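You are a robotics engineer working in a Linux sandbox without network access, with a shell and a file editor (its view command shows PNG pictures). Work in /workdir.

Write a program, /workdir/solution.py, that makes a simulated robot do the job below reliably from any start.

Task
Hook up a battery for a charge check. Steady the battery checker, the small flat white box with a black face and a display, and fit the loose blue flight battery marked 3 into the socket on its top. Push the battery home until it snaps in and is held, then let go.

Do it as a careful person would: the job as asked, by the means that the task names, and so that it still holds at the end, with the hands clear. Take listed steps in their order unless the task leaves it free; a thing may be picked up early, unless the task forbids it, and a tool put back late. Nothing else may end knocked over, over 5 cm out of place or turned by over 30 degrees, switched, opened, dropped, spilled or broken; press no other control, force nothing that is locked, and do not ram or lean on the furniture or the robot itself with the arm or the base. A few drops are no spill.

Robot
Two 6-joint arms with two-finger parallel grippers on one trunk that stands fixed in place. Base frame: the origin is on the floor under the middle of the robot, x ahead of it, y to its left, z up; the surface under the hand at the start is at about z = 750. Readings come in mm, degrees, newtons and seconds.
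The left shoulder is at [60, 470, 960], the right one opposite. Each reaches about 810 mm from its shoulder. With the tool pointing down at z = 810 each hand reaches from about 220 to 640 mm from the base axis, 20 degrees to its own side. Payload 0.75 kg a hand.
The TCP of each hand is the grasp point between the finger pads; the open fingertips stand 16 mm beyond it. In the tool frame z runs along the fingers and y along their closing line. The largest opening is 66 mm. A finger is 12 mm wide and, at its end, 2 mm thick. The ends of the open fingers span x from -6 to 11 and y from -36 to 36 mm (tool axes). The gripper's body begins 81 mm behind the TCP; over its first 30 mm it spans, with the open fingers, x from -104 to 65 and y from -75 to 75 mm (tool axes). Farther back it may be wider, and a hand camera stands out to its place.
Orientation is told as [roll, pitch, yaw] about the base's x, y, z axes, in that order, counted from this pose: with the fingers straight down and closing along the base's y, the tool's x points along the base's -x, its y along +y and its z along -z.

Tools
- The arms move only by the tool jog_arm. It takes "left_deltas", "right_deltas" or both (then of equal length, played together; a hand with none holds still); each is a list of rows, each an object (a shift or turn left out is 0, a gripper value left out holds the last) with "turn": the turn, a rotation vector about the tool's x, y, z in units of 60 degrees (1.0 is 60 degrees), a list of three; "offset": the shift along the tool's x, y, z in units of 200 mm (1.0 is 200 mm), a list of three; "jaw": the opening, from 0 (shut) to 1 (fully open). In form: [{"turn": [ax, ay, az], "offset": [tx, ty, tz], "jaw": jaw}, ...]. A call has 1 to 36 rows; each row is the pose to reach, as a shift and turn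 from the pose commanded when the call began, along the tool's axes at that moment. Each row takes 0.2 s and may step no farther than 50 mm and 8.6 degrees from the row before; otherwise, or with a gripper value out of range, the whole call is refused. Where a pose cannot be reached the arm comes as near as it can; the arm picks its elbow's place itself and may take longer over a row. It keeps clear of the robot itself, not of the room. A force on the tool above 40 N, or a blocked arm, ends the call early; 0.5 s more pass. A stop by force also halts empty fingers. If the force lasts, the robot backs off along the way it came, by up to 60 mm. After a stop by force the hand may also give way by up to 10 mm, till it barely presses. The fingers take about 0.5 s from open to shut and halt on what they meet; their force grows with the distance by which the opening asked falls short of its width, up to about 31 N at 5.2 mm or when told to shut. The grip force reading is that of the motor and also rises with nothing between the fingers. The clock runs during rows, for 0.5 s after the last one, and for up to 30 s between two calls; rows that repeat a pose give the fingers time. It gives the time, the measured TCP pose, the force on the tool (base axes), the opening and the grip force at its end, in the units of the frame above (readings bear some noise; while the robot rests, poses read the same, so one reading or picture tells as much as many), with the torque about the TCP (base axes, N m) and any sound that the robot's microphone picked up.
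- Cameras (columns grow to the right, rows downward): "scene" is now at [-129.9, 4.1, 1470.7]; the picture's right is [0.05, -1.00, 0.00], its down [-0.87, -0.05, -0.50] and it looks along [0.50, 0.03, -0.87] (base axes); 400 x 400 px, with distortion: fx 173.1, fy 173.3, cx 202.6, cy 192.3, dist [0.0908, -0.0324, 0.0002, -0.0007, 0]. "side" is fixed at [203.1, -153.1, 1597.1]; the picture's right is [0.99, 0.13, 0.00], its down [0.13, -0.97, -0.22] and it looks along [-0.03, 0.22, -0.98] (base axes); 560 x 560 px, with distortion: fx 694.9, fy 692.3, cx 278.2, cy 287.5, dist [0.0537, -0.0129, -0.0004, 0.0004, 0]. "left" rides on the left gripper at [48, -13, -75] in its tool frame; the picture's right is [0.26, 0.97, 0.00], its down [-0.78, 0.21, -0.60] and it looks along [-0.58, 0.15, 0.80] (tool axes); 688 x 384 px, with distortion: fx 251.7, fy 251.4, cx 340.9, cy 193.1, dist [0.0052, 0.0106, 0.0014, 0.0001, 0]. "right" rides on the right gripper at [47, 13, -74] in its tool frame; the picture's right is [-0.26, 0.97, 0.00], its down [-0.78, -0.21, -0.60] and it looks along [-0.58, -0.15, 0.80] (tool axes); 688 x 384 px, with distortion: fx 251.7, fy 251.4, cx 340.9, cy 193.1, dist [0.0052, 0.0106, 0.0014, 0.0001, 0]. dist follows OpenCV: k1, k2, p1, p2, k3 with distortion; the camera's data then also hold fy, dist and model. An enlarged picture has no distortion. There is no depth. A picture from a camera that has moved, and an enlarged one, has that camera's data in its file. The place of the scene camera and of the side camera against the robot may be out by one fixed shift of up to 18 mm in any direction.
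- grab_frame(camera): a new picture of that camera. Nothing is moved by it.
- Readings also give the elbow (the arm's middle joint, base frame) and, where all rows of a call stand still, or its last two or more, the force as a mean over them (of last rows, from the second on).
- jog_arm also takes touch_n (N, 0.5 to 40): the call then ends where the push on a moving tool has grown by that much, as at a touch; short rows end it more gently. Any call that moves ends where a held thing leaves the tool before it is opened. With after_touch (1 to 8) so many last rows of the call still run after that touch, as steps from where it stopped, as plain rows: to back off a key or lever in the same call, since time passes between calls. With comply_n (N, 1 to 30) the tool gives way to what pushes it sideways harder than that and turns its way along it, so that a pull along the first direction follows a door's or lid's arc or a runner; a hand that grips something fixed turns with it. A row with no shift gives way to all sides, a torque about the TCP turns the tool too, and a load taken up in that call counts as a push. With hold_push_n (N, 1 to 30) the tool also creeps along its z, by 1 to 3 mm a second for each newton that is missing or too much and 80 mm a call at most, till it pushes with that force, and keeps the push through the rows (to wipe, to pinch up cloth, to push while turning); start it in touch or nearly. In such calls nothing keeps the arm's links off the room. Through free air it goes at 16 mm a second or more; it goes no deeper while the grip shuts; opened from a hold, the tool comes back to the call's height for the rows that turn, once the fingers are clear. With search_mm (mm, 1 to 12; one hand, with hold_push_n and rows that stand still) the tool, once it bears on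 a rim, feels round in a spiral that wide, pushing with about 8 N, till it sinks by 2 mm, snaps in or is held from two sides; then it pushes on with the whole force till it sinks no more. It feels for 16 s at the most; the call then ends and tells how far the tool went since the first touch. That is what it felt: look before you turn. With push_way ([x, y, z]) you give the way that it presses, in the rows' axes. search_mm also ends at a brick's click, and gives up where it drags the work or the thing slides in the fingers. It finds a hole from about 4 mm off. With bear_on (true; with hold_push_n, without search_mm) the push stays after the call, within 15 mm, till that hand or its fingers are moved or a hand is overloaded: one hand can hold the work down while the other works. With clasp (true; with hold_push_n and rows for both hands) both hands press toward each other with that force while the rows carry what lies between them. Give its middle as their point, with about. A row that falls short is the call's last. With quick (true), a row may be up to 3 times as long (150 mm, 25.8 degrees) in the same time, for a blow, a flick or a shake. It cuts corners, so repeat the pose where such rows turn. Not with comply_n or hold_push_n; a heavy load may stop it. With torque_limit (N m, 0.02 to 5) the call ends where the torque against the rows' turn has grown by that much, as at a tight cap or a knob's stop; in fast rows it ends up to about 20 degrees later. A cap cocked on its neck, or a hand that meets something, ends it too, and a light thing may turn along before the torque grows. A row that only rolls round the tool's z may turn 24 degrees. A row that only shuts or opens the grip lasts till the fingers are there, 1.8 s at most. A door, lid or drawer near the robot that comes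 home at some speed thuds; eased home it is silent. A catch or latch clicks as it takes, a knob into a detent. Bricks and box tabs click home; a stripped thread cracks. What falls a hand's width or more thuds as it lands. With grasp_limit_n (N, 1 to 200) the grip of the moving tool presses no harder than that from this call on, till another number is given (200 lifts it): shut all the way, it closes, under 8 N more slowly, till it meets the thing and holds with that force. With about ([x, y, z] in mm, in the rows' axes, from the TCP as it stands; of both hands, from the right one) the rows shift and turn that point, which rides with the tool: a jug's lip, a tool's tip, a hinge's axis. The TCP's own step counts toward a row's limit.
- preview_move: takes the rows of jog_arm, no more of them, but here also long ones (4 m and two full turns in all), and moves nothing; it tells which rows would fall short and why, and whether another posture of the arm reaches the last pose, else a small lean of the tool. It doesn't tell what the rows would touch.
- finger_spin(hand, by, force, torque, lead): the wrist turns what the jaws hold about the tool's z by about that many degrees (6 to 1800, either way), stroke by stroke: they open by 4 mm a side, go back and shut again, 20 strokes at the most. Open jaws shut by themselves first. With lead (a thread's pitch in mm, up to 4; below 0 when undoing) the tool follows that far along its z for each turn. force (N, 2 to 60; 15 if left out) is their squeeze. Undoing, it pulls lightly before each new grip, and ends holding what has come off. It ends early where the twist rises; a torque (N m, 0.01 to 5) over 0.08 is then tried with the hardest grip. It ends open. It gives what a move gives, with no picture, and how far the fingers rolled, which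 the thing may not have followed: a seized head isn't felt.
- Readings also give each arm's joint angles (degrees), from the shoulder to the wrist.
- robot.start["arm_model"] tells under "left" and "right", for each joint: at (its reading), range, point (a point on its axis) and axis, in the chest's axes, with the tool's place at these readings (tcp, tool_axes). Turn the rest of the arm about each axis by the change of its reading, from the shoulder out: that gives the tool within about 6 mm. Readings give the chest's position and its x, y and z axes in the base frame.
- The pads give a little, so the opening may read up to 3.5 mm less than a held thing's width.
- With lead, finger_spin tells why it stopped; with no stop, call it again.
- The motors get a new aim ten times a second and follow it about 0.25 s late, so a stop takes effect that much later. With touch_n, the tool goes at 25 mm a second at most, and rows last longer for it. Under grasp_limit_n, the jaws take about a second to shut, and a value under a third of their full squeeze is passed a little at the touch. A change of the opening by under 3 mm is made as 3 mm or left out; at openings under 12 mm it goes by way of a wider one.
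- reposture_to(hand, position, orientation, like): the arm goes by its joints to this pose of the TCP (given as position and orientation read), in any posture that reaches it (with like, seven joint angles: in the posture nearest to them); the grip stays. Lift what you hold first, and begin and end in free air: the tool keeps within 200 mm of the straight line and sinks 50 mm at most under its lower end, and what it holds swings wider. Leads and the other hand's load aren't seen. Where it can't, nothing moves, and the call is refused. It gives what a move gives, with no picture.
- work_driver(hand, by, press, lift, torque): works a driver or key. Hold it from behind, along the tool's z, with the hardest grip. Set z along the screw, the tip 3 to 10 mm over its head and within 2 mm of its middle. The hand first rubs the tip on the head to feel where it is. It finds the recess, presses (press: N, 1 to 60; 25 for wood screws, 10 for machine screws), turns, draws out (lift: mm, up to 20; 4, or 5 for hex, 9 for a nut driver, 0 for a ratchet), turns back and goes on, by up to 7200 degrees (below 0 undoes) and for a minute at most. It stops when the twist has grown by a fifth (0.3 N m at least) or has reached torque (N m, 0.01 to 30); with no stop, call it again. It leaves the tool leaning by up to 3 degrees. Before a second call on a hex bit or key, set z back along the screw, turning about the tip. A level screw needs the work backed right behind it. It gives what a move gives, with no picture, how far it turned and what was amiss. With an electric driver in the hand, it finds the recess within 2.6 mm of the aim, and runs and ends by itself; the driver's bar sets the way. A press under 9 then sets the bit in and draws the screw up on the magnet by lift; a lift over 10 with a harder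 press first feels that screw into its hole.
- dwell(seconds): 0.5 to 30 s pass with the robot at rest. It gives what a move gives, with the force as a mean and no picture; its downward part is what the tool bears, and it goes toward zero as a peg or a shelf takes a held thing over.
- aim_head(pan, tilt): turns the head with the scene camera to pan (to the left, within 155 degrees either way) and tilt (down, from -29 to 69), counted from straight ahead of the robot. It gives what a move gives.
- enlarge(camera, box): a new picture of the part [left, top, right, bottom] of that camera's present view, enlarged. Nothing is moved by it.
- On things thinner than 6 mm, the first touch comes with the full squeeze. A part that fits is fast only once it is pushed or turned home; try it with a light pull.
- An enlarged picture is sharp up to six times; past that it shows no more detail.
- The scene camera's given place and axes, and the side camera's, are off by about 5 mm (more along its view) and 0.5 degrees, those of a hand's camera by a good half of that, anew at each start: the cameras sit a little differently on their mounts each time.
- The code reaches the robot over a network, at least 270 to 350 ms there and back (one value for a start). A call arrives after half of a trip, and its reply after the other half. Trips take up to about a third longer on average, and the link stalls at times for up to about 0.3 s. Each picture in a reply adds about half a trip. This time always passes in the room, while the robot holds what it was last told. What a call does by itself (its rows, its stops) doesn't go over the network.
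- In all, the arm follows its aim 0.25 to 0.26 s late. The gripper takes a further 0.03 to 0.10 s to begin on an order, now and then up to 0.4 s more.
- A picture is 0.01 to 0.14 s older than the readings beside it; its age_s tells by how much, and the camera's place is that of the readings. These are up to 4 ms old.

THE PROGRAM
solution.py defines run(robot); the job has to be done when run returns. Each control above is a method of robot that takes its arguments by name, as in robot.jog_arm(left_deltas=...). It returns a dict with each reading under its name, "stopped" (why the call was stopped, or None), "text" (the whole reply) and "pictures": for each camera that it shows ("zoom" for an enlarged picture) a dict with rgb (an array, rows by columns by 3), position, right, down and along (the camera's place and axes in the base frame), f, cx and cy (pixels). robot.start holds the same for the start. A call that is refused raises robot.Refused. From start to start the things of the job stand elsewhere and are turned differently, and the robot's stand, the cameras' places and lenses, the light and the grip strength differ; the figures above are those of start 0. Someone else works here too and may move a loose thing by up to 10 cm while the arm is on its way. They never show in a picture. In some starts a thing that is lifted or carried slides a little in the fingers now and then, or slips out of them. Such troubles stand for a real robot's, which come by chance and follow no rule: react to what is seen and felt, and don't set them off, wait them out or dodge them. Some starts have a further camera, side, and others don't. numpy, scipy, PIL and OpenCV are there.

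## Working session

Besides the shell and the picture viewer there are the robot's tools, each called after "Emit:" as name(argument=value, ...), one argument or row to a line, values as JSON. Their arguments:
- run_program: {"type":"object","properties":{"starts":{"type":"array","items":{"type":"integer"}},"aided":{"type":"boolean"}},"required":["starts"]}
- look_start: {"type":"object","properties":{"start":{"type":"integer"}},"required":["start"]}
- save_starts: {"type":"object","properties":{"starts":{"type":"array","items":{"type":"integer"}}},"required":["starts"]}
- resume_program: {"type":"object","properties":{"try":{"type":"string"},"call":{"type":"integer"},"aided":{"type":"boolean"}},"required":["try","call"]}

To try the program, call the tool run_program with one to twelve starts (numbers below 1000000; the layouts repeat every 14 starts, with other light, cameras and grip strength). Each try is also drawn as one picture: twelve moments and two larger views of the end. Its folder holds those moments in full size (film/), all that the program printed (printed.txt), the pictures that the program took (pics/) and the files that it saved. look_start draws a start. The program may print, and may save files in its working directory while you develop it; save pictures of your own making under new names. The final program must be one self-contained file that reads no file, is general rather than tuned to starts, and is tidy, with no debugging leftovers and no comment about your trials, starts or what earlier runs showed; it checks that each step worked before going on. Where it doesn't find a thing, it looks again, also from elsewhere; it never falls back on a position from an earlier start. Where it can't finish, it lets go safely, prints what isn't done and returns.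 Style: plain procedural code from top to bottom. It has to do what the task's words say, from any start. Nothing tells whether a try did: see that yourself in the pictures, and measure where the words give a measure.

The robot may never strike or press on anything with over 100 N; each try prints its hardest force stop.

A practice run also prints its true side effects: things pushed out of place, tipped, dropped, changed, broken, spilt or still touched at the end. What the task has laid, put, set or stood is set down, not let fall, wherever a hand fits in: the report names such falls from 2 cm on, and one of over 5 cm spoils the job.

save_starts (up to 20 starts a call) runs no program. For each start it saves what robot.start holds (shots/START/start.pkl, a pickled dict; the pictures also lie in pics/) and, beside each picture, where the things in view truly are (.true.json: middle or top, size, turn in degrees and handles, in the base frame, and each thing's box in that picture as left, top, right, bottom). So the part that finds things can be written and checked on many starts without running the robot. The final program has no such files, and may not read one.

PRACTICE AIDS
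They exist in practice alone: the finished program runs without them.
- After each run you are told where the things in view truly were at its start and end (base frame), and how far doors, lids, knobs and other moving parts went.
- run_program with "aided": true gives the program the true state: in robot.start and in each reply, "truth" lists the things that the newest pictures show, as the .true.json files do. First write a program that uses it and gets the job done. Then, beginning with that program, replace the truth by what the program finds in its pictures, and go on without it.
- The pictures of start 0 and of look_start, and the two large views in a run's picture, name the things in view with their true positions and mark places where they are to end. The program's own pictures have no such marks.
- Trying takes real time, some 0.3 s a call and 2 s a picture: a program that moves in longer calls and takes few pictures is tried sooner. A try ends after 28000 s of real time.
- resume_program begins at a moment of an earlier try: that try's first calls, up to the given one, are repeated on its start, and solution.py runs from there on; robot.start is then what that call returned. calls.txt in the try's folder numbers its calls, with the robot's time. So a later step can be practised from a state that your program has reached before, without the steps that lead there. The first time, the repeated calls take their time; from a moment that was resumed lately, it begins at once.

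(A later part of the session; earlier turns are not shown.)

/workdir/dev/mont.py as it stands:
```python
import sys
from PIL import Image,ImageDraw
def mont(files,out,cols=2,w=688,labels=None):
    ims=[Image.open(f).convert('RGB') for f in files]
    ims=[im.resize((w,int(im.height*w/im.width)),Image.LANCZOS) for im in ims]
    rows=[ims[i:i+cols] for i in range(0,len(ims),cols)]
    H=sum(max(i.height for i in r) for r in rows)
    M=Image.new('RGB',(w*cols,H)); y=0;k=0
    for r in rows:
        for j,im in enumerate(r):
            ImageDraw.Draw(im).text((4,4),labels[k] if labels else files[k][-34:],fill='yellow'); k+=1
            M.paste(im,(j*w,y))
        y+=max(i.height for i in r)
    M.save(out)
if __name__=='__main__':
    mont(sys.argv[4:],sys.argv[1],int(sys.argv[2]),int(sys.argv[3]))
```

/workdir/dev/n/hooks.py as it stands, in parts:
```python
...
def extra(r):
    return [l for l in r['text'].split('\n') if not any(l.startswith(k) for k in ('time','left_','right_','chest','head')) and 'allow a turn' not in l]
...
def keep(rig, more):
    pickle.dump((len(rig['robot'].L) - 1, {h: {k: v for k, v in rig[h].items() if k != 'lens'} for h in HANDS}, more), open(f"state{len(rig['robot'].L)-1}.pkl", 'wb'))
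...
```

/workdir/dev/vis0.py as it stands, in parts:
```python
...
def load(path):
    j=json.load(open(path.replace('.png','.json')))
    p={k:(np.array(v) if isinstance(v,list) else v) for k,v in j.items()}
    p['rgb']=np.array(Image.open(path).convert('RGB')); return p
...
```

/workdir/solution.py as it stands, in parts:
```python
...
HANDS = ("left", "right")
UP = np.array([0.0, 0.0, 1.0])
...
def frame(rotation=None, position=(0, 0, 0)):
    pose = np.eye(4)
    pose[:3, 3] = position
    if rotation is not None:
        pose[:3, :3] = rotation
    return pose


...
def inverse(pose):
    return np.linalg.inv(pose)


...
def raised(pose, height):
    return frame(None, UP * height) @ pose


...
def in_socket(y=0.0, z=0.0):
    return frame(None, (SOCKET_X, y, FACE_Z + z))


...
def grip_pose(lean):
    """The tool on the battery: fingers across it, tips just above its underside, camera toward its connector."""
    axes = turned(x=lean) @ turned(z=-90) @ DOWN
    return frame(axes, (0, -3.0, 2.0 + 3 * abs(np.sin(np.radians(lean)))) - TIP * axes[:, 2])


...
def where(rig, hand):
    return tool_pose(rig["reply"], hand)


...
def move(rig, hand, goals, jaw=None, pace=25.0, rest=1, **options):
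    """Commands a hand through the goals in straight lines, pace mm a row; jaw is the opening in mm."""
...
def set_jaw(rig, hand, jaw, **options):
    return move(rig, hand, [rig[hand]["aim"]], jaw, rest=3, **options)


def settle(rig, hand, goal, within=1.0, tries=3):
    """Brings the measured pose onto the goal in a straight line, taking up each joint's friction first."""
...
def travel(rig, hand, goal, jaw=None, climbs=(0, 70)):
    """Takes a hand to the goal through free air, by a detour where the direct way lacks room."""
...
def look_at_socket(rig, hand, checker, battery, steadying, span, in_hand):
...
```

```bash
cd /workdir; cat runs/010_start9/printed.txt | cut -c1-220; echo; cat runs/011_start9/printed.txt | cut -c1-220; ls runs/010_start9 runs/011_start9
```

```text
0 c1 t0 scene C0.44 [376.3  -4.  750.6] [-0.3 -0.  55.8]
1 c2 t0 scene C0.64 [385.2   9.5 751. ] [-0.3 -0.1 55.7]
2 c3 t0 scene C0.64 [384.7   9.4 752.2] [-0.7 -0.2 56.1]
3 c4 t0 scene B0.00 [369.3 -38.2 749.9] [ 0.   0.  54.8]
4 c5 t0 scene B0.64 [315.5 112.2 750.1] [  0.   -0.  -90.3]
5 c6 t0 scene B0.58 [315.4 112.5 750.1] [  0.   0. -90.]
35.0
6 c10 t25 left B0.73 [298.7 103.8 744.3] [ -0.6   1.  -91.4] tip [-10.1  16.2  79. ]
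7 c15 t34 left B0.85 [302.  103.3 748.6] [ -0.5   0.7 -91.2] tip [-1.1 -7.5 18.1]
8 c19 t38 left B0.91 [301.9 103.3 749. ] [ -0.4   0.6 -91.2] tip [ 1.  -1.9 10.7]
9 c21 t40 left B0.94 [302.2 103.4 748.8] [ -0.3   0.5 -91.2] tip [ 0.6 -3.6  2.8]
grip err [-0.6  0.6 -0.8] [ 0.2 -0.  -0.1] offset [-13.2  -9.1  -1.2]
10 c25 t47 left B0.94 [302.  102.7 789.2] [ -0.5   0.7 -91. ] tip [ 0.1 -3.4  2.8]
11 c29 t59 right C0.65 [427.7  13.5 751.9] [ 0.4  0.2 50.5] tip [-68.8  49.   80.9]
the checker has been moved
12 c32 t70 scene C0.17 [440.3  -2.9 750. ] [  -0.1    0.  -125.6]
13 c33 t70 scene C0.68 [436.1  47.6 750.7] [-0.3 -0.2 54.8]
14 c34 t70 scene C0.61 [435.5  47.1 751.6] [-0.7 -0.2 55.1]
35.0
15 c37 t87 right C0.88 [428.7  25.4 749.3] [ 1.4 -0.6 50.9] tip [-14.7  26.9  82.8]
16 c40 t92 right C0.84 [430.1  22.8 752.1] [ 1.6 -0.5 51. ] tip [-34.2  26.7  41.5]
17 c43 t96 right C0.76 [432.6  23.  750.9] [ 0.8 -0.7 51. ] tip [-38.   21.4  26.5]
18 c45 t101 right C0.78 [433.   22.8 751.1] [ 0.8 -0.8 51. ] tip [-29.9  23.   20.9]
tip [-29.9  23.   20.9] planned [-35.  22.  23.] offset [ -2.9 -24.2   0.9] [-4.2, -7.6, 13.4]
19 c48 t114 left B0.86 C0.96 C [419.8  41.7 747.7] 53.6 rel [  2.5 -14.9  18.9] [0.1 1.  2. ] tip [  1.7 -18.9  29.2]
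20 c51 t118 left B0.88 C0.97 C [419.8  41.8 747.6] 53.5 rel [-1.  -3.7 11.4] [ 0.5 -0.6 -0.2] tip [-2.1 -7.7 21.3]
21 c54 t121 left B0.88 C0.98 C [419.9  41.7 747.7] 53.4 rel [-0.6 -4.8  6.7] [-0.3  0.1  0. ] tip [-1.8 -8.9 17.5]
22 c57 t125 left B0.88 C0.97 C [420.6  41.2 747.3] 52.2 rel [ 0.  -5.8  9.4] [ 0.5 -0.1  1.3] tip [ -1.  -10.3  20.1]
23 c60 t129 left B0.89 C0.98 C [420.7  41.1 747.5] 52.1 rel [ 0.5 -4.4  1.7] [-0.5 -0.2  0. ] tip [-0.9 -8.7 12.6]
24 c62 t130 left B0.91 C0.97 C [420.7  41.2 747.2] 52.1 rel [ 0.3 -2.9  0.3] [0.2 0.1 0. ] tip [-0.8 -8.3 12.5]
   F [ -3.8 -23.6   7.4] [-2.7 -0.  13. ] []
25 c64 t132 left B0.81 C0.98 C [420.8  41.6 747.5] 52.3 rel [ 0.1 -2.   0.4] [-0.7  0.  -0.2] tip [-1.3 -6.1 11.2]
   F [ -4.4 -25.8   5.7] [-1.2  0.1 12.7] []
26 c66 t134 left B0.81 C0.96 C [419.2  43.4 747.4] 53.3 rel [ 0.1 -2.1  0.3] [-0.8  0.1 -0.3] tip [-1.5 -5.9 11.6]
   F [ -4.8 -27.9   4.9] [-2.3  1.1 13.5] []
27 c68 t136 left B0.82 C0.97 C [416.6  46.2 747.2] 53.7 rel [ 0.1 -1.6  0.3] [ 0.8  0.2 -0.1] tip [-1.2 -6.  11.6]
   F [ -5.2 -27.1   5.5] [-4.2 -0.6 13.4] []
28 c70 t138 left B0.81 C0.97 C [414.   48.9 747.3] 54.0 rel [ 0.1 -1.6  0.3] [ 0.8  0.2 -0. ] tip [-1.2 -5.7 11.6]
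   F [ -4.5 -26.7   3.5] [-4.2 -0.8 13.4] []
29 c72 t140 left B0.80 C0.94 C [411.8  51.6 747.3] 54.2 rel [ 0.  -1.6  0.3] [ 0.8  0.3 -0. ] tip [-1.4 -5.7 11.4]
   F [ -3.9 -27.3   4.5] [-2.5 -0.4 12.8] []
30 c74 t142 left B0.80 C0.92 C [408.4  54.9 747.3] 54.3 rel [ 0.  -2.   0.4] [-0.6  0.3 -0.2] tip [-1.4 -6.  11.7]
   F [ -4.7 -25.9   4. ] [-3.3 -0.4 12.6] []
31 c76 t144 left B0.81 C0.89 C [405.7  57.  747.5] 54.5 rel [ 0.  -1.9  0.5] [-0.5  0.3 -0.2] tip [-1.2 -5.7 11.2]
   F [ -3.2 -26.3   4.7] [-2.6 -0.6 12. ] []
32 c78 t146 left B0.81 C0.86 C [403.3  59.2 747.2] 54.7 rel [-0.  -1.9  0.5] [-0.5  0.5 -0.2] tip [-1.4 -5.6 11.7]
   F [ -3.9 -25.3   5.4] [-4.  -0.4 12.6] []
33 c80 t148 left B0.81 C0.86 C [400.5  61.6 747.3] 54.9 rel [ 0.  -1.5  0.3] [1.1 0.5 0. ] tip [-1.4 -5.5 11.5]
   F [ -4.7 -25.4   4.6] [-0.9  1.4 12.2] []
cpu 24

0 c2 t131 left C0.98 B0.93 C [420.8  41.2 747.4] 52.1 rel [ 0.5 -4.7  0. ] [-0.4 -0.4  0.1] tip [-1.1 -8.7 12.7]
1 c5 t136 left C0.97 B0.87 C [421.   41.9 747.5] 52.1 rel [ 0.4 -4.4  0.3] [0.7 0.2 0. ] tip [-1.7 -9.3 43.2]
[28.  0. 39.] [180.   0. 180.]
2 c7 t141 left C0.88 B0.99 C [419.2  41.9 747.6] 52.1 rel [ 0.1 -5.   0.7] [ 0.1 -0.1  0.3] tip [ 1.8 -1.3 34. ]
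3 c11 t147 left C0.94 B0.99 C [419.8  41.8 747.6] 52.0 rel [-0.  -4.9  0.6] [-0.1  0.   0.1] tip [-0.4  1.9 14.6]
4 c14 t150 left C0.89 B0.96 C [419.6  41.6 747.7] 52.0 rel [-0.  -4.9  0.5] [-0.1  0.   0.1] tip [-0.2  0.4 12.2]
5 c18 t155 left C0.94 B0.82 C [419.5  42.  747.4] 52.1 rel [ 0.  -4.9  0.4] [0.2 0.1 0.3] tip [0.3 0.1 4.1]
3 52.6 3.2
6 c20 t163 left C0.86 B0.81 C [419.9  41.9 747.6] 52.1 rel [ 0.5 -1.7 -0. ] [-0.2  0.1 -0.1] tip [1.4 0.7 3.7]
5 52.6 3.9
7 c22 t166 left C0.95 B0.81 C [420.   42.  747.6] 52.1 rel [ 0.5 -1.6  0. ] [-0.2  0.2 -0.1] tip [1.5 0.7 3.7]
7 50.6 7.9
8 c24 t170 left C0.95 B0.81 C [420.4  41.9 747.4] 52.0 rel [ 0.4 -0.   0.2] [0.  0.2 0.2] tip [1.4 1.8 4.1]
9 50.6 7.6
9 c26 t173 left C0.95 B0.81 C [420.4  41.9 747.4] 52.0 rel [ 0.5 -0.1  0. ] [-0.3  0.2  0. ] tip [1.4 1.8 4. ]
12 50.6 11.2
10 c28 t176 left C0.95 B0.81 C [420.5  42.  747.5] 52.0 rel [ 0.5 -0.1  0. ] [-0.4  0.2  0. ] tip [1.4 1.7 3.9]
15 50.4 14.0
11 c30 t179 left C0.95 B0.81 C [420.3  42.1 747.6] 51.9 rel [ 0.5 -0.1 -0. ] [-0.6  0.2 -0.1] tip [1.4 1.5 3.8]
19 50.2 17.0
12 c32 t182 left C0.95 B0.81 C [420.4  42.1 747.6] 51.9 rel [ 0.4 -0.   0.2] [-0.2  0.2  0.1] tip [1.4 1.5 3.8]
24 50.0 22.4
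13 c34 t186 left C0.96 B0.80 C [420.4  42.2 747.7] 51.9 rel [ 0.4 -0.   0.2] [ 0.1 -0.   0.2] tip [1.4 1.5 3.7]
200 50.0 28.8
14 c36 t189 left C0.96 B0.81 C [420.4  42.2 747.7] 51.8 rel [0.4 0.  0.2] [0.2 0.  0.3] tip [1.4 1.6 3.7]
15 c40 t196 left C0.94 B0.99 C [421.1  42.6 747.3] 51.2 rel [ 0.5 -0.7  0.8] [-0.1 -0.2  0.1] tip [ 0.3  0.4 37. ]
cpu 2
runs/010_start9:
calls.txt
film
film.png
log.pkl
note000.jpg
note001.jpg
note002.jpg
note003.jpg
note004.jpg
note005.jpg
note006.jpg
note007.jpg
note008.jpg
note009.jpg
note010.jpg
note011.jpg
note012.jpg
note013.jpg
note014.jpg
note015.jpg
note016.jpg
note017.jpg
note018.jpg
note019.jpg
note020.jpg
note021.jpg
note022.jpg
note023.jpg
note024.jpg
note025.jpg
note026.jpg
note027.jpg
note028.jpg
note029.jpg
note030.jpg
note031.jpg
note032.jpg
note033.jpg
notes.pkl
pics
printed.txt
solution.py
state60.pkl

runs/011_start9:
calls.txt
film
film.png
log.pkl
note000.jpg
note001.jpg
note002.jpg
note003.jpg
note004.jpg
note005.jpg
note006.jpg
note007.jpg
note008.jpg
note009.jpg
note010.jpg
note011.jpg
note012.jpg
note013.jpg
note014.jpg
note015.jpg
notes.pkl
pics
printed.txt
solution.py
```

```bash
cd /workdir; cat > dev/n/resume.py <<'EOF'
def resume(robot, run, call, start):
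    st = pickle.load(open(f'/workdir/shots/{start}/start.pkl', 'rb'))
    n, arms, more = pickle.load(open(f'/workdir/runs/{run}/state{call}.pkl', 'rb'))
    L = pickle.load(open(f'/workdir/runs/{run}/log.pkl', 'rb'))
    rig = {'robot': robot, 'reply': [r for _, _, r in L[:call + 1] if 'left_position' in r][-1], 'head': st['pictures']['scene']}
    for h in HANDS: rig[h] = dict(arms[h], lens=st['pictures'][h])
    return rig, more
EOF
cat > dev/n/x3.py <<'EOF'
def run(robot):
    rig, m = resume(robot, '010_start9', 60, 9)
    C, B, st, plan, held = (m[k] for k in ('C', 'B', 'st', 'plan', 'held')); fit, hold = plan['fit'], plan['hold']
    aim = rig[hold]['aim']
    r = move(rig, hold, [aim], rest=15, hold_push_n=24, bear_on=True, push_way=(-UP @ aim[:3, :3]).tolist())
    print(r[hold + '_force'], extra(r))
    C, B = look_at_socket(rig, fit, C, where(rig, fit) @ held, st, 3, True)
    for k in range(7):
        r = move(rig, fit, [frame(None, C[:3, 1] * 3) @ rig[fit]['aim']])
        C, B = look_at_socket(rig, fit, C, where(rig, fit) @ held, st, 3, True)
        print('   F', np.array(r[fit+'_force']) @ C[:3, :3], np.array(r[hold+'_force']) @ C[:3, :3])
        if (inverse(C @ in_socket()) @ B)[1, 3] > -0.6: break
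    for k in range(5):
        r = move(rig, fit, [frame(None, C[:3, 1] * -6) @ rig[fit]['aim']])
        C, B = look_at_socket(rig, fit, C, where(rig, fit) @ held, st, 3, True)
        print('   F', np.array(r[fit+'_force']) @ C[:3, :3], np.array(r[hold+'_force']) @ C[:3, :3])
    set_jaw(rig, fit, 34)
    C, B = look_at_socket(rig, fit, C, B, st, 3, False)
    settle(rig, fit, raised(where(rig, fit), 30), 3, 2)
    C, B = look_at_socket(rig, fit, C, B, st, 3, False)
    move(rig, hold, [raised(rig[hold]['aim'], 80)])
    C, B = look_at_socket(rig, fit, C, B, st, 3, False)
EOF
cat dev/n/[0-4]*.py dev/n/resume.py dev/n/x3.py dev/n/hooks.py > solution.py
```

```text
(no output)
```

Emit:
resume_program(
  try="010_start9",
  call=60,
)

```text
start 9: the program crashed; ended at 135 s after 3 calls; force stops 1, the hardest at 40 N; side effects: pack is still touched; picture: runs/012_start9/film.png
truly, at the start (base frame, mm): battery checker middle [367.0, -2.0, 764.0], turned 56.0 degrees; white remote elevator stick middle [515.0, 230.0, 803.0], turned to 0.0 degrees (shut 0.0, open 22.0); white remote flight mode switch middle [490.0, 276.0, 787.0], slid to 4.0 (shut 0.0, open 8.0); white remote aileron gimbal middle [515.0, 230.0, 786.0], turned to 0.0 degrees (shut -22.0, open 22.0); number 3 flight battery middle [300.0, 100.0, 754.0], turned -90.0 degrees; white remote power button middle [508.0, 276.0, 786.0], slid to -0.0 (shut 0.0, open 1.0); white remote throttle stick middle [502.0, 319.0, 802.0], turned to -0.0 degrees (shut 0.0, open 32.0); remote control middle [488.0, 274.0, 768.0], turned -85.0 degrees; white remote rudder gimbal middle [508.0, 320.0, 786.0], turned to 0.0 degrees (shut -22.0, open 22.0); bench scale tare button middle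 [474.0, -155.0, 769.0], slid to -0.0 (shut 0.0, open 2.0); starboard sport plane propeller middle [717.0, 178.0, 796.0], turned to -0.0 degrees (shut 0.0, open 360.0); bench scale middle [560.0, -100.0, 759.0], turned -90.0 degrees; port sport plane propeller middle [711.0, 50.0, 796.0], turned to -0.0 degrees (shut 0.0, open 360.0)
truly, at the end (base frame, mm): battery checker middle [419.0, 37.0, 764.0], turned 53.0 degrees; number 3 flight battery middle [440.0, 56.0, 776.0], turned 53.0 degrees; bench scale middle [560.0, -100.0, 759.0], turned -90.0 degrees; bench scale tare button middle [474.0, -155.0, 769.0], slid to -0.0 (shut 0.0, open 2.0); remote control middle [488.0, 274.0, 768.0], turned -85.0 degrees; balsa offcut middle [689.0, -44.0, 753.0], turned -98.0 degrees; starboard sport plane propeller middle [717.0, 178.0, 796.0], turned to -0.0 degrees (shut 0.0, open 360.0); thrust stand knob middle [759.0, -47.0, 784.0], turned to 0.0 degrees (shut 0.0, open 180.0); sport plane middle [749.0, 113.0, 800.0], turned 88.0 degrees; thrust stand middle [800.0, -105.0, 767.0], turned -90.0 degrees; balsa sheet middle [540.0, -330.0, 753.0], turned -96.0 degrees; test propeller middle [827.0, -70.0, 834.0], turned to -0.0 degrees (shut 0.0, open 360.0); motor post middle [845.0, -70.0, 813.0], slid to 0.0 (shut 0.0, open 3.0); number 5 flight battery middle [808.0, -163.0, 781.0], turned -90.0 degrees; battery charger middle [790.0, 310.0, 771.0], turned -90.0 degrees; spare wing panel middle [695.0, -330.0, 754.0], turned -90.0 degrees
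truly, parts that move: white remote elevator stick turns from 0 (shut) to 22 (open) degrees: 0 at the start, 0 to 0 on the way, 0 at the end; white remote flight mode switch slides from 0 (shut) to 8 (open) mm: 4 at the start, 4 to 4 on the way, 4 at the end; white remote aileron gimbal turns from -22 (shut) to 22 (open) degrees: 0 at the start, 0 to 0 on the way, 0 at the end; white remote power button slides from 0 (shut) to 1 (open) mm: -0 at the start, -0 to -0 on the way, -0 at the end; white remote throttle stick turns from 0 (shut) to 32 (open) degrees: -0 at the start, -0 to -0 on the way, -0 at the end; white remote rudder gimbal turns from -22 (shut) to 22 (open) degrees: 0 at the start, 0 to 0 on the way, 0 at the end; bench scale tare button slides from 0 (shut) to 2 (open) mm: -0 at the start, -0 to -0 on the way, -0 at the end; starboard sport plane propeller turns from 0 (shut) to 360 (open) degrees: -0 at the start, -0 to -0 on the way, -0 at the end
[-7.8, -16.9, 34.4] []
0 c2 t133 left B0.90 C0.97 C [421.1  41.8 747.2] 51.9 rel [ 0.  -4.6  1.7] [-0.3 -0.1  0.2] tip [-1.1 -8.8 12.9]
   ! 3 ['stops so far: 1, the hardest at 40 N', 'stopped in row 2 (right hand): the force on the tool passed its limit at 40 N (the readings are from after the stop); the commanded pose is now the measured one']
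cpu 0
Traceback (most recent call last):
  File "solution.py", line 737, in <lambda>
    f = globals()[name]; globals()[name] = lambda *a, **k: g(f, *a, **k)
                                                           ~^^^^^^^^^^^^
  File "solution.py", line 768, in _
    try: f(robot)
         ~^^^^^^^
  File "solution.py", line 684, in run
    r = move(rig, fit, [frame(None, C[:3, 1] * 3) @ rig[fit]['aim']])
  File "solution.py", line 470, in move
    raise Setback(f"the {hand} arm was held up ({reply['stopped'] or 'out of reach'})")
<run_path>.Setback: the left arm was held up (stopped in row 2 (right hand): the force on the tool passed its limit at 40 N (the readings are from after the stop); the commanded pose is now the measured one)
```

```bash
cd /workdir; sed -i 's/hold_push_n=24/hold_push_n=17/' dev/n/x3.py; cat dev/n/[0-4]*.py dev/n/resume.py dev/n/x3.py dev/n/hooks.py > solution.py
```

```text
(no output)
```

Emit:
resume_program(
  try="010_start9",
  call=60,
)

```text
start 9: the program ran to its end; ended at 166 s after 33 calls; force stops 0; side effects: none; picture: runs/013_start9/film.png
truly, at the start (base frame, mm): battery checker middle [367.0, -2.0, 764.0], turned 56.0 degrees; white remote elevator stick middle [515.0, 230.0, 803.0], turned to 0.0 degrees (shut 0.0, open 22.0); white remote flight mode switch middle [490.0, 276.0, 787.0], slid to 4.0 (shut 0.0, open 8.0); white remote aileron gimbal middle [515.0, 230.0, 786.0], turned to 0.0 degrees (shut -22.0, open 22.0); number 3 flight battery middle [300.0, 100.0, 754.0], turned -90.0 degrees; white remote power button middle [508.0, 276.0, 786.0], slid to -0.0 (shut 0.0, open 1.0); white remote throttle stick middle [502.0, 319.0, 802.0], turned to -0.0 degrees (shut 0.0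, open 32.0); remote control middle [488.0, 274.0, 768.0], turned -85.0 degrees; white remote rudder gimbal middle [508.0, 320.0, 786.0], turned to 0.0 degrees (shut -22.0, open 22.0); bench scale tare button middle [474.0, -155.0, 769.0], slid to -0.0 (shut 0.0, open 2.0); starboard sport plane propeller middle [717.0, 178.0, 796.0], turned to -0.0 degrees (shut 0.0, open 360.0); bench scale middle [560.0, -100.0, 759.0], turned -90.0 degrees; port sport plane propeller middle [711.0, 50.0, 796.0], turned to -0.0 degrees (shut 0.0, open 360.0)
truly, at the end (base frame, mm): battery checker middle [423.0, 34.0, 764.0], turned 49.0 degrees; number 3 flight battery middle [443.0, 54.0, 775.0], turned 50.0 degrees; bench scale middle [560.0, -100.0, 759.0], turned -90.0 degrees; bench scale tare button middle [474.0, -155.0, 769.0], slid to -0.0 (shut 0.0, open 2.0); remote control middle [488.0, 274.0, 768.0], turned -85.0 degrees; balsa offcut middle [689.0, -44.0, 753.0], turned -98.0 degrees; starboard sport plane propeller middle [717.0, 178.0, 796.0], turned to -0.0 degrees (shut 0.0, open 360.0); thrust stand knob middle [759.0, -47.0, 784.0], turned to 0.0 degrees (shut 0.0, open 180.0); sport plane middle [749.0, 113.0, 800.0], turned 88.0 degrees; balsa sheet middle [540.0, -330.0, 753.0], turned -96.0 degrees; thrust stand middle [800.0, -105.0, 767.0], turned -90.0 degrees; test propeller middle [827.0, -70.0, 834.0], turned to -0.0 degrees (shut 0.0, open 360.0); motor post middle [845.0, -70.0, 813.0], slid to 0.0 (shut 0.0, open 3.0); number 5 flight battery middle [808.0, -163.0, 781.0], turned -90.0 degrees; battery charger middle [790.0, 310.0, 771.0], turned -90.0 degrees; spare wing panel middle [695.0, -330.0, 754.0], turned -90.0 degrees
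truly, parts that move: white remote elevator stick turns from 0 (shut) to 22 (open) degrees: 0 at the start, 0 to 0 on the way, 0 at the end; white remote flight mode switch slides from 0 (shut) to 8 (open) mm: 4 at the start, 4 to 4 on the way, 4 at the end; white remote aileron gimbal turns from -22 (shut) to 22 (open) degrees: 0 at the start, 0 to 0 on the way, 0 at the end; white remote power button slides from 0 (shut) to 1 (open) mm: -0 at the start, -0 to -0 on the way, -0 at the end; white remote throttle stick turns from 0 (shut) to 32 (open) degrees: -0 at the start, -0 to -0 on the way, -0 at the end; white remote rudder gimbal turns from -22 (shut) to 22 (open) degrees: 0 at the start, 0 to 0 on the way, 0 at the end; bench scale tare button slides from 0 (shut) to 2 (open) mm: -0 at the start, -0 to -0 on the way, -0 at the end; starboard sport plane propeller turns from 0 (shut) to 360 (open) degrees: -0 at the start, -0 to -0 on the way, -0 at the end
[-6.3, -13.2, 24.4] []
0 c2 t133 left B0.89 C0.98 C [420.9  41.6 747.3] 52.0 rel [ 0.1 -4.6  1.7] [-0.4 -0.2  0.2] tip [-1.  -8.8 12.8]
   ! 3 ['heard: snap']
1 c4 t135 left B0.85 C0.97 C [421.3  41.9 747.3] 51.9 rel [ 0.3 -3.4 -0.5] [ 0.5 -0.1  0.2] tip [-1.4 -7.5 11.2]
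   F [ -1.5 -15.1   5.7] [-13.2  -4.3  23.3]
2 c6 t137 left B0.87 C0.97 C [421.4  42.  747.4] 51.9 rel [ 0.2 -2.5 -0.2] [ 0.5 -0.3  0.2] tip [-1.4 -6.6 11.1]
   F [ -4.5 -23.1   6.5] [-10.5  -3.1  22.8]
3 c8 t139 left B0.81 C0.97 C [420.9  42.5 747.4] 52.0 rel [ 0.  -1.9  0.6] [-0.5 -0.1  0. ] tip [-1.3 -6.2 11.6]
   F [ -3.1 -24.7   5.8] [-8.3 -2.3 22.6]
4 c10 t140 left B0.81 C0.97 C [420.2  43.9 747.2] 53.1 rel [ 0.1 -1.9  0.6] [-0.5 -0.2  0. ] tip [-1.4 -5.7 11.5]
   F [ -3.8 -28.5   4.3] [-10.   -0.8  23.1]
5 c12 t142 left B0.81 C0.96 C [419.2  45.5 747.3] 53.9 rel [ 0.  -1.9  0.6] [-0.4  0.   0. ] tip [-1.3 -5.8 11.5]
   F [ -4.  -28.9   3.1] [-8.5 -0.1 22.8]
6 c14 t144 left B0.82 C0.96 C [418.2  47.2 747.2] 54.7 rel [ 0.  -1.9  0.5] [-0.3  0.4 -0. ] tip [-1.3 -5.2 11.6]
   F [ -4.9 -30.7   3.8] [-8.   0.6 22.3]
7 c16 t146 left B0.82 C0.96 C [416.6  49.1 747.3] 55.5 rel [ 0.  -1.5  0.4] [1.1 0.4 0.1] tip [-1.4 -5.5 11.4]
   F [ -5.9 -30.2   3.2] [-11.3   0.8  24.7]
8 c18 t148 left B0.80 C0.97 C [416.2  49.4 747.5] 55.4 rel [-0.  -1.7  0.8] [-0.1  0.2  0. ] tip [-1.3 -5.6 11.2]
   F [ 5.  20.2  2.4] [-11.6   0.2  25.1]
9 c20 t150 left B0.85 C0.97 C [417.6  47.6 747.4] 53.6 rel [ 0.1 -1.6  0.3] [ 0.9 -0.2  0.2] tip [-1.  -5.3 11.2]
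   F [ 6.2 24.6  5.3] [-9.1 -1.4 24. ]
10 c22 t151 left B0.86 C0.98 C [420.4  45.2 747.5] 51.2 rel [ 0.2 -1.7  0.2] [ 0.7 -0.5  0.3] tip [-1.3 -5.6 11.2]
   F [ 4.6 29.5  6.2] [-7.6 -0.7 24.1]
11 c24 t153 left B0.86 C0.98 C [423.   42.3 747.3] 49.4 rel [ 0.2 -1.7  0.1] [ 0.6 -0.7  0.4] tip [-1.  -5.8 11.5]
   F [ 4.  33.4  6.4] [-6.5 -2.9 23.7]
12 c26 t155 left B0.86 C0.98 C [425.9  39.6 747.4] 48.0 rel [ 0.2 -1.8 -0. ] [ 0.4 -0.8  0.5] tip [-0.8 -6.2 11.3]
   F [ 3.3 35.4  6.4] [-5.6 -3.8 23.9]
13 c28 t158 left C0.97 B0.89 C [426.2  39.9 747.3] 47.9 rel [ 0.3 -1.9 -0.1] [ 0.3 -0.9  0.3] tip [-1.1 -6.4 11.3]
14 c31 t163 left C0.97 B0.91 C [426.1  40.8 747.2] 47.9 rel [ 0.  -1.7  1.1] [-0.2 -0.4  0.1] tip [-2.3 -7.7 42.5]
15 c33 t165 left C0.98 B0.91 C [425.   39.4 747.4] 48.2 rel [-0.  -1.7  1.1] [-0.3  0.2  0.1] tip [-0.3 -8.4 43.7]
cpu 3
```

```bash
cd /workdir; python3 - <<'EOF'
import pickle
for run in ('010_start9','011_start9','013_start9'):
    L=pickle.load(open(f'runs/{run}/log.pkl','rb'))
    for i,(n,kw,r) in enumerate(L):
        if 'heard' in r.get('text','') or 'heard' in r: print(run,i,n,r.get('heard'), r.get('time'))
    print([k for k in L[-1][2]], L[-1][2]['text'][:300])
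EOF
grep -n -i "snap\|heard\|click" runs/01*/calls.txt | head; python3 dev/mont.py dev/a.png 3 560 runs/013_start9/note00[0-3].jpg runs/013_start9/note012.jpg runs/013_start9/note015.jpg
```

```text
['stopped', 'text', '1.53 times; it has an f, cx and cy of its own', 'truth', 'pictures'] 1.53 times; it has an f, cx and cy of its own
['stopped', 'text', 'time', 'left_position', 'left_orientation', 'left_force', 'left_moment', 'left_width', 'left_grip_force', 'left_joint angles', 'left_elbow', 'right_position', 'right_orientation', 'right_force', 'right_moment', 'right_width', 'right_grip_force', 'right_joint angles', 'right_elbow', "right joints allow a turn about the tool's z of", 'chest position', 'chest axes', 'head pan, tilt', 'truth', 'pictures'] time: 198.1
left_position: [439.5, 63.0, 821.3]
left_orientation: [0.8, -0.7, 51.7]
left_force: [11.8, -11.6, -4.3]
left_moment: [0.29, 0.21, 0.0]
left_width: 64.1
left_grip_force: 0.0
left_joint angles: [47.2, 51.0, 0.0, 54.7, -0.6, 75.2, 99.0]
left_elbow: [244.0, 271.0, 1102.1]
right_position: [37
013_start9 3 jog_arm snap 135.0
['stopped', 'text', '1.85 times; it has an f, cx and cy of its own', 'pictures'] 1.85 times; it has an f, cx and cy of its own
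```

View /workdir/dev/a.png

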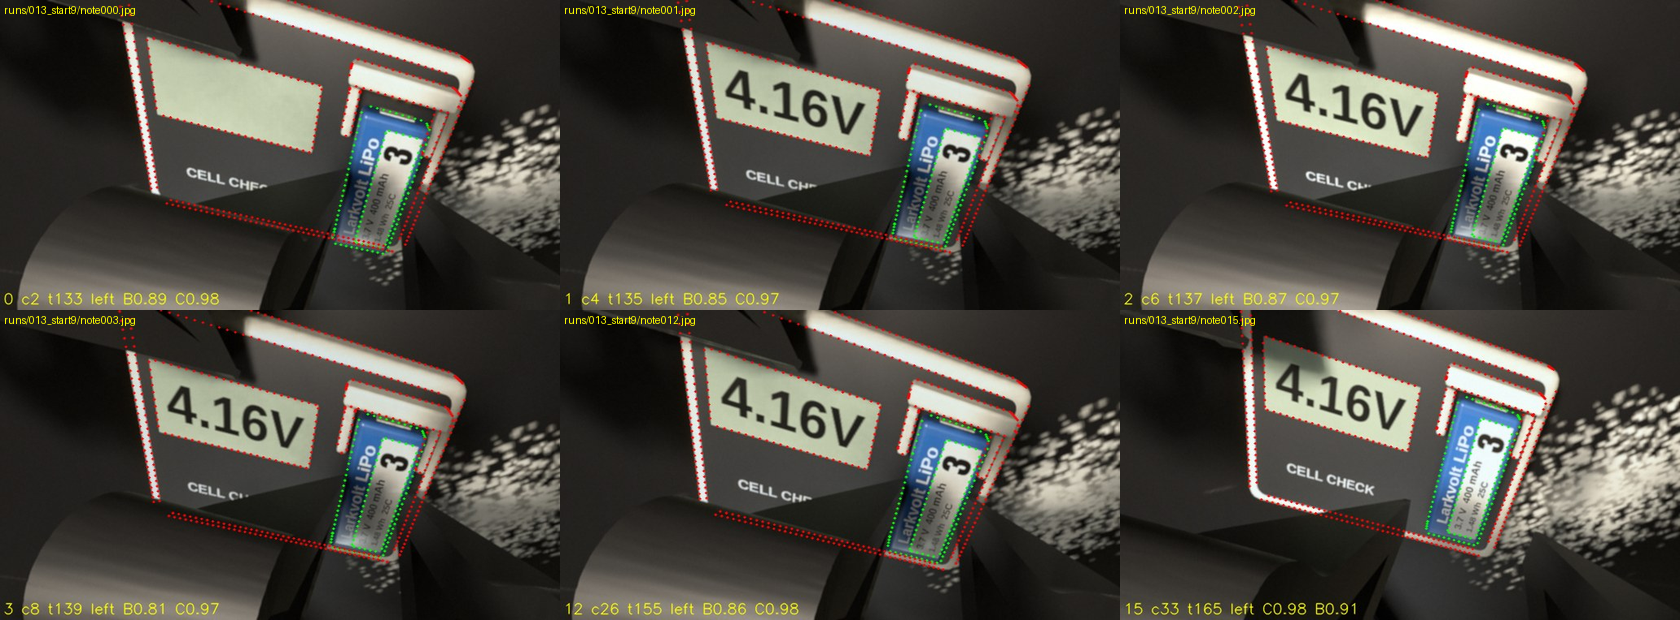

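```bash
cd /workdir; python3 dev/mont.py dev/a.png 3 560 runs/011_start9/note00[5-8].jpg runs/011_start9/note014.jpg runs/011_start9/note015.jpg; python3 - <<'EOF'
import pickle, numpy as np
for run,rng in (('010_start9',range(54,66)),('013_start9',range(0,8))):
    L=pickle.load(open(f'runs/{run}/log.pkl','rb'))
    for i in rng:
        n,kw,r=L[i]
        if 'left_force' in r:
            c,s=np.cos(np.radians(52)),np.sin(np.radians(52)); f=r['left_force']
            print(run,i,n,r['time'],r['left_position'],np.round([c*f[0]+s*f[1],-s*f[0]+c*f[1],f[2]],1),r['left_width'],r['left_grip_force'])
EOF
```

```text
010_start9 55 jog_arm 123.3 [441.6, 57.9, 797.4] [ 3.3 25.   2.1] 18.9 29.0
010_start9 56 jog_arm 125.0 [445.0, 55.5, 803.7] [ 2.5 13.  -3.8] 18.9 28.6
010_start9 58 jog_arm 127.0 [443.7, 56.7, 796.4] [ -3.2 -15.2  -0.6] 18.9 29.4
010_start9 59 jog_arm 128.7 [443.7, 56.7, 796.4] [0.5 5.4 6.2] 18.9 29.2
010_start9 61 jog_arm 130.4 [443.4, 57.2, 796.1] [ -3.9 -23.6   7.2] 18.9 29.0
010_start9 63 jog_arm 132.3 [441.3, 58.7, 795.0] [ -4.4 -25.9   5.5] 18.9 28.9
010_start9 65 jog_arm 134.1 [439.1, 60.9, 795.3] [ -4.2 -28.    4.7] 18.9 29.7
013_start9 0 start 128.9 [443.7, 57.0, 796.5] [0.7 6.7 6.2] 18.9 29.7
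013_start9 1 jog_arm 133.1 [444.0, 57.0, 796.4] [2.1 4.1 6.5] 18.9 28.9
013_start9 3 jog_arm 135.0 [443.2, 57.8, 794.8] [ -1.6 -15.1   5.6] 18.9 29.1
013_start9 5 jog_arm 136.8 [442.4, 58.6, 794.8] [ -4.6 -23.2   6.3] 18.9 29.0
013_start9 7 jog_arm 138.6 [441.6, 59.5, 795.3] [ -3.2 -24.7   5.7] 18.9 28.9
```

View /workdir/dev/a.png

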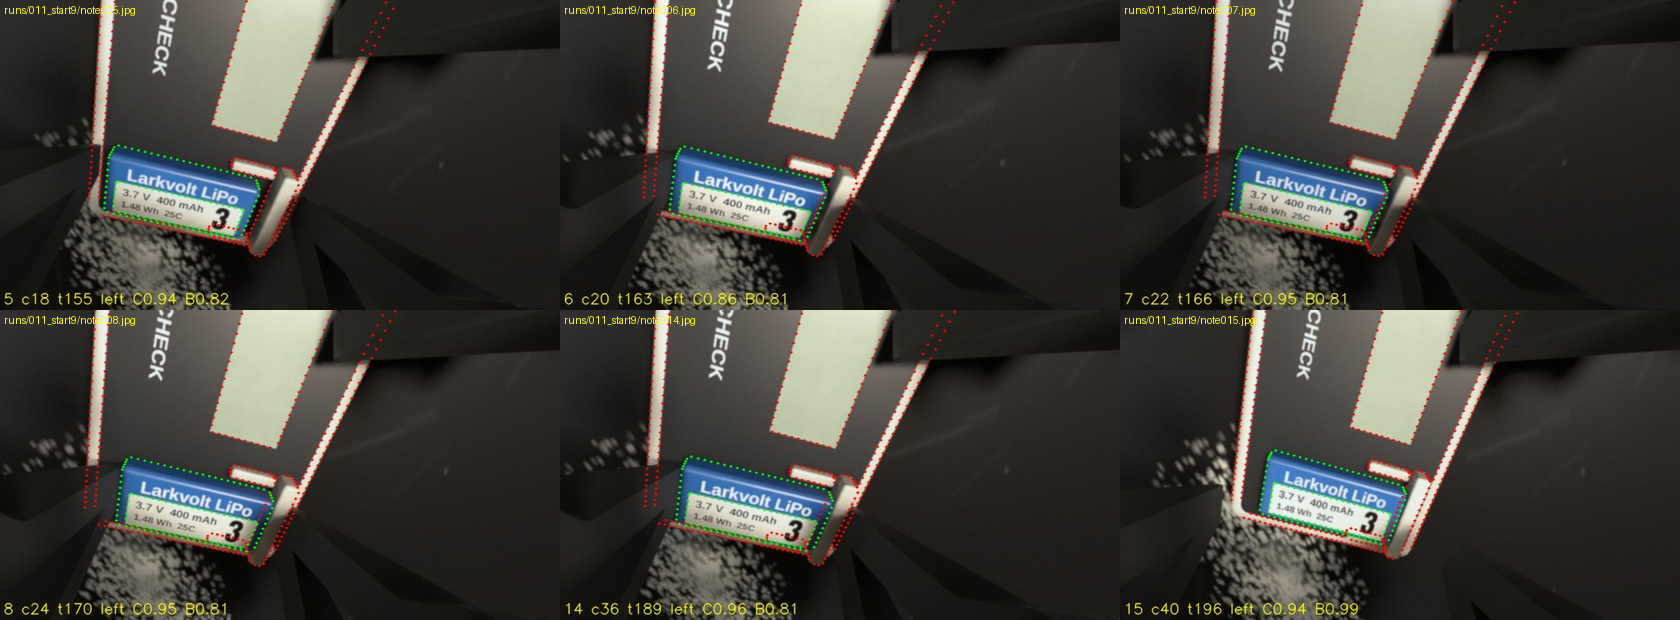

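```bash
cd /workdir; cat > dev/n/x4.py <<'EOF'
def run(robot):
    rig, m = resume(robot, '010_start9', 60, 9)
    C, B, st, plan, held = (m[k] for k in ('C', 'B', 'st', 'plan', 'held')); fit, hold = plan['fit'], plan['hold']
    set_jaw(rig, fit, 34)
    C, B = look_at_socket(rig, fit, C, B, st, 3, False)
    settle(rig, fit, raised(where(rig, fit), 30), 3, 2)
    C, B = look_at_socket(rig, fit, C, B, st, 3, False)
    pin = plan['pinch']
    travel(rig, fit, raised(C @ pin, 30), jaw=66)
    for z in (14, 9, 0):
        C, B = look_at_socket(rig, fit, C, B, st, 10, False)
        settle(rig, fit, raised(C @ pin, z), 0.8, 3)
    for n in (3, 12, 200):
        r = move(rig, fit, [rig[fit]['aim']], jaw=0, rest=8, grasp_limit_n=n); print(n, r[fit + '_width'], r[fit + '_grip_force'])
        C, B = look_at_socket(rig, fit, C, B, st, 3, False)
    set_jaw(rig, fit, 64)
    settle(rig, fit, raised(where(rig, fit), 30), 3, 2)
    C, B = look_at_socket(rig, fit, C, B, st, 3, False)
    grip = grip_pose(0)
    travel(rig, fit, raised(B @ grip, 30), jaw=30)
    for z in (14, 7, 0):
        C, B = look_at_socket(rig, fit, C, B, st, 10, False)
        settle(rig, fit, raised(B @ grip, z), 0.8, 3)
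    C, B = look_at_socket(rig, fit, C, B, st, 3, False)
    keep(rig, dict(C=C, B=B, st=st, plan=plan, held=held))
    print('grip'); set_jaw(rig, fit, 0)
    C, B = look_at_socket(rig, fit, C, B, st, 3, False)
    for name, step in (('down', -UP * 3), ('down', -UP * 3), ('down', -UP * 6), ('fwd', C[:3, 1] * 3), ('fwd', C[:3, 1] * 3), ('up', UP * 12), ('back', C[:3, 1] * -10), ('back', C[:3, 1] * -4), ('fwd', C[:3, 1] * 10), ('fwd', C[:3, 1] * 4)):
        r = move(rig, fit, [frame(None, step) @ rig[fit]['aim']])
        print(name, np.array(r[fit+'_force']) @ C[:3, :3])
        C, B = look_at_socket(rig, fit, C, B, st, 3, False)
EOF
cat dev/n/[0-4]*.py dev/n/resume.py dev/n/x4.py dev/n/hooks.py > solution.py
```

```text
(no output)
```

Emit:
resume_program(
  try="010_start9",
  call=60,
)

```text
start 9: the program ran to its end; ended at 221 s after 64 calls; force stops 0; side effects: checker is still touched; pack is still touched; picture: runs/014_start9/film.png
truly, at the start (base frame, mm): battery checker middle [367.0, -2.0, 764.0], turned 56.0 degrees; white remote elevator stick middle [515.0, 230.0, 803.0], turned to 0.0 degrees (shut 0.0, open 22.0); white remote flight mode switch middle [490.0, 276.0, 787.0], slid to 4.0 (shut 0.0, open 8.0); white remote aileron gimbal middle [515.0, 230.0, 786.0], turned to 0.0 degrees (shut -22.0, open 22.0); number 3 flight battery middle [300.0, 100.0, 754.0], turned -90.0 degrees; white remote power button middle [508.0, 276.0, 786.0], slid to -0.0 (shut 0.0, open 1.0); white remote throttle stick middle [502.0, 319.0, 802.0], turned to -0.0 degrees (shut 0.0, open 32.0); remote control middle [488.0, 274.0, 768.0], turned -85.0 degrees; white remote rudder gimbal middle [508.0, 320.0, 786.0], turned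 to 0.0 degrees (shut -22.0, open 22.0); bench scale tare button middle [474.0, -155.0, 769.0], slid to -0.0 (shut 0.0, open 2.0); starboard sport plane propeller middle [717.0, 178.0, 796.0], turned to -0.0 degrees (shut 0.0, open 360.0); bench scale middle [560.0, -100.0, 759.0], turned -90.0 degrees; port sport plane propeller middle [711.0, 50.0, 796.0], turned to -0.0 degrees (shut 0.0, open 360.0)
truly, at the end (base frame, mm): battery checker middle [421.0, 39.0, 764.0], turned 54.0 degrees; number 3 flight battery middle [439.0, 60.0, 775.0], turned 52.0 degrees; bench scale middle [560.0, -100.0, 759.0], turned -90.0 degrees; bench scale tare button middle [474.0, -155.0, 769.0], slid to -0.0 (shut 0.0, open 2.0); remote control middle [488.0, 274.0, 768.0], turned -85.0 degrees; balsa offcut middle [689.0, -44.0, 753.0], turned -98.0 degrees; starboard sport plane propeller middle [717.0, 178.0, 796.0], turned to -0.0 degrees (shut 0.0, open 360.0); thrust stand knob middle [759.0, -47.0, 784.0], turned to 0.0 degrees (shut 0.0, open 180.0); sport plane middle [749.0, 113.0, 800.0], turned 88.0 degrees; thrust stand middle [800.0, -105.0, 767.0], turned -90.0 degrees; balsa sheet middle [540.0, -330.0, 753.0], turned -96.0 degrees; test propeller middle [827.0, -70.0, 834.0], turned to -0.0 degrees (shut 0.0, open 360.0); motor post middle [845.0, -70.0, 813.0], slid to 0.0 (shut 0.0, open 3.0); number 5 flight battery middle [808.0, -163.0, 781.0], turned -90.0 degrees; battery charger middle [790.0, 310.0, 771.0], turned -90.0 degrees
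truly, parts that move: white remote elevator stick turns from 0 (shut) to 22 (open) degrees: 0 at the start, 0 to 0 on the way, 0 at the end; white remote flight mode switch slides from 0 (shut) to 8 (open) mm: 4 at the start, 4 to 4 on the way, 4 at the end; white remote aileron gimbal turns from -22 (shut) to 22 (open) degrees: 0 at the start, 0 to 0 on the way, 0 at the end; white remote power button slides from 0 (shut) to 1 (open) mm: -0 at the start, -0 to -0 on the way, -0 at the end; white remote throttle stick turns from 0 (shut) to 32 (open) degrees: -0 at the start, -0 to -0 on the way, -0 at the end; white remote rudder gimbal turns from -22 (shut) to 22 (open) degrees: 0 at the start, 0 to 0 on the way, 0 at the end; bench scale tare button slides from 0 (shut) to 2 (open) mm: -0 at the start, -0 to -0 on the way, -0 at the end; starboard sport plane propeller turns from 0 (shut) to 360 (open) degrees: -0 at the start, -0 to -0 on the way, -0 at the end
eft C0.88 B0.84 C [420.4  41.1 747.6] 51.4 rel [ 0.2 -2.2  0. ] [-0.2  0.3  0.9] tip [-0.1  0.6  3.6]
12 50.8 10.6
6 c22 t168 left C0.92 B0.84 C [420.9  40.5 747.7] 51.0 rel [ 0.1 -0.3 -0.1] [-0.4  0.2  0.8] tip [0.1 1.7 3.5]
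200 50.0 29.1
7 c24 t171 left C0.92 B0.91 C [421.   40.6 747.7] 51.0 rel [-0.2 -0.1  0.1] [-0.6  0.1 -0. ] tip [-0.3  1.6  3.5]
8 c28 t178 left C0.93 B1.00 C [421.4  41.  747.5] 50.5 rel [-0.2 -1.2  0.8] [-0.6 -0.2 -0.2] tip [-0.8  1.3 33.3]
9 c30 t183 left C0.95 B0.89 C [422.8  40.9 747.3] 50.5 rel [ 0.1 -0.7  0.6] [-0.  -0.1 -0.4] tip [-1.3 -3.5 35.5]
10 c34 t189 left C0.98 B0.88 C [422.9  40.6 747.3] 50.4 rel [ 0.1 -0.6  0.5] [ 0.5 -0.1 -0.2] tip [ 1.  -5.3 19.9]
11 c38 t194 left C0.98 B0.89 C [423.   40.6 747.6] 50.4 rel [ 0.2 -0.6  0.3] [ 0.6 -0.5 -0.2] tip [-0.5 -5.  11.7]
12 c42 t199 left C0.96 B0.89 C [422.9  40.5 747.3] 50.4 rel [ 0.2 -0.7  0.2] [ 0.7 -0.6 -0.2] tip [ 0.7 -4.4  3.9]
grip
13 c44 t202 left C0.94 B0.91 C [423.2  41.4 747.5] 50.8 rel [-0.7 -2.1 -1.1] [ 3.1 -1.4 -0.4] tip [-2.3 -4.8  3.7]
down [ 2.9 14.8  8.3]
14 c46 t203 left C0.95 B0.91 C [423.3  41.3 747.5] 50.8 rel [-0.7 -1.9 -0.8] [ 3.9 -1.7 -0.3] tip [-2.3 -4.6  3.7]
down [ 2.4 14.7 11. ]
15 c48 t205 left C0.95 B0.91 C [423.4  41.2 747.5] 50.7 rel [-0.7 -1.9 -0.6] [ 4.2 -1.9 -0.2] tip [-2.3 -4.6  3.6]
   ! 49 ['heard: snap']
down [ 0.8  0.4 18.8]
16 c50 t207 left C0.95 B0.91 C [424.1  40.7 747.6] 50.4 rel [-0.7 -1.9 -0.7] [ 4.1 -1.9 -0.1] tip [-2.4 -4.3  3.4]
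fwd [ -1.6 -13.6  18. ]
17 c52 t209 left C0.95 B0.91 C [424.2  40.3 747.4] 50.3 rel [-0.7 -1.9 -0.6] [ 4.3 -1.9 -0.1] tip [-2.3 -4.4  3.5]
   ! 53 ['heard: pop']
fwd [ -2.2 -22.6  13. ]
18 c54 t211 left C0.91 B0.91 C [424.1  40.6 747.5] 50.3 rel [-0.7 -1.9 -0.8] [ 4.4 -1.8  0.1] tip [-2.3 -4.6  3.4]
   ! 55 ['heard: snap']
up [ 0.7 -0.1  1.9]
19 c56 t213 left C0.94 B0.92 C [422.4  42.7 747.9] 52.4 rel [-0.8 -1.4 -0.9] [ 5.3 -1.4 -1.4] tip [-2.5 -3.9  3.2]
back [ 5.  29.6  8.3]
20 c58 t214 left C0.96 B0.87 C [423.7  41.1 747.5] 51.2 rel [ 0.4 -2.8 -0.1] [ 5.9 -1.8 -1.1] tip [-1.2 -5.5  3.9]
back [ 6.5 32.6  7. ]
21 c60 t216 left C0.97 B0.86 C [425.3  39.6 747.5] 50.3 rel [ 0.4 -2.8 -0.2] [ 5.7 -1.8 -1. ] tip [-1.4 -5.4  4. ]
fwd [ -2.6 -27.1   6.7]
22 c62 t218 left C0.95 B0.87 C [424.5  40.8 747.6] 51.4 rel [ 0.4 -2.7 -0.1] [ 5.6 -1.8 -1.1] tip [-1.1 -5.7  3.8]
fwd [ -2.6 -29.3   5.6]
23 c64 t220 left C0.94 B0.87 C [422.6  43.1 747.6] 53.1 rel [ 0.3 -2.8 -0.2] [ 5.6 -1.4 -1.3] tip [-1.3 -5.6  3.7]
cpu 3
```

```bash
cd /workdir; head -12 runs/014_start9/printed.txt | cut -c1-200; python3 dev/mont.py dev/a.png 4 440 runs/014_start9/note00[5-8].jpg runs/014_start9/note01[2-9].jpg runs/014_start9/note02[0-3].jpg
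```

```text
0 c2 t131 left C0.97 B0.92 C [420.6  41.2 747.2] 52.1 rel [ 0.5 -4.7  0.1] [-0.2 -0.4  0. ] tip [-0.9 -8.9 12.9]
1 c5 t136 left C0.95 B0.87 C [421.1  41.8 747.3] 52.1 rel [ 0.3 -4.3  0.4] [0.9 0.3 0.1] tip [-1.4 -8.4 43.2]
2 c7 t141 left C0.89 B0.99 C [419.5  42.  747.6] 52.0 rel [ 0.  -5.   0.9] [ 0.  -0.2  0.2] tip [ 0.7 -1.3 35.2]
3 c11 t147 left C0.94 B0.99 C [419.4  41.7 747.7] 52.0 rel [ 0.  -4.9  0.6] [-0.4 -0.   0. ] tip [ 0.2  2.1 13.7]
4 c15 t152 left C0.89 B0.97 C [419.5  42.  747.4] 51.9 rel [-0.  -4.9  0.5] [0.  0.3 0.2] tip [ 0.1  0.1 10.6]
3 53.3 2.2
5 c20 t164 left C0.88 B0.84 C [420.4  41.1 747.6] 51.4 rel [ 0.2 -2.2  0. ] [-0.2  0.3  0.9] tip [-0.1  0.6  3.6]
12 50.8 10.6
6 c22 t168 left C0.92 B0.84 C [420.9  40.5 747.7] 51.0 rel [ 0.1 -0.3 -0.1] [-0.4  0.2  0.8] tip [0.1 1.7 3.5]
200 50.0 29.1
7 c24 t171 left C0.92 B0.91 C [421.   40.6 747.7] 51.0 rel [-0.2 -0.1  0.1] [-0.6  0.1 -0. ] tip [-0.3  1.6  3.5]
8 c28 t178 left C0.93 B1.00 C [421.4  41.  747.5] 50.5 rel [-0.2 -1.2  0.8] [-0.6 -0.2 -0.2] tip [-0.8  1.3 33.3]
```

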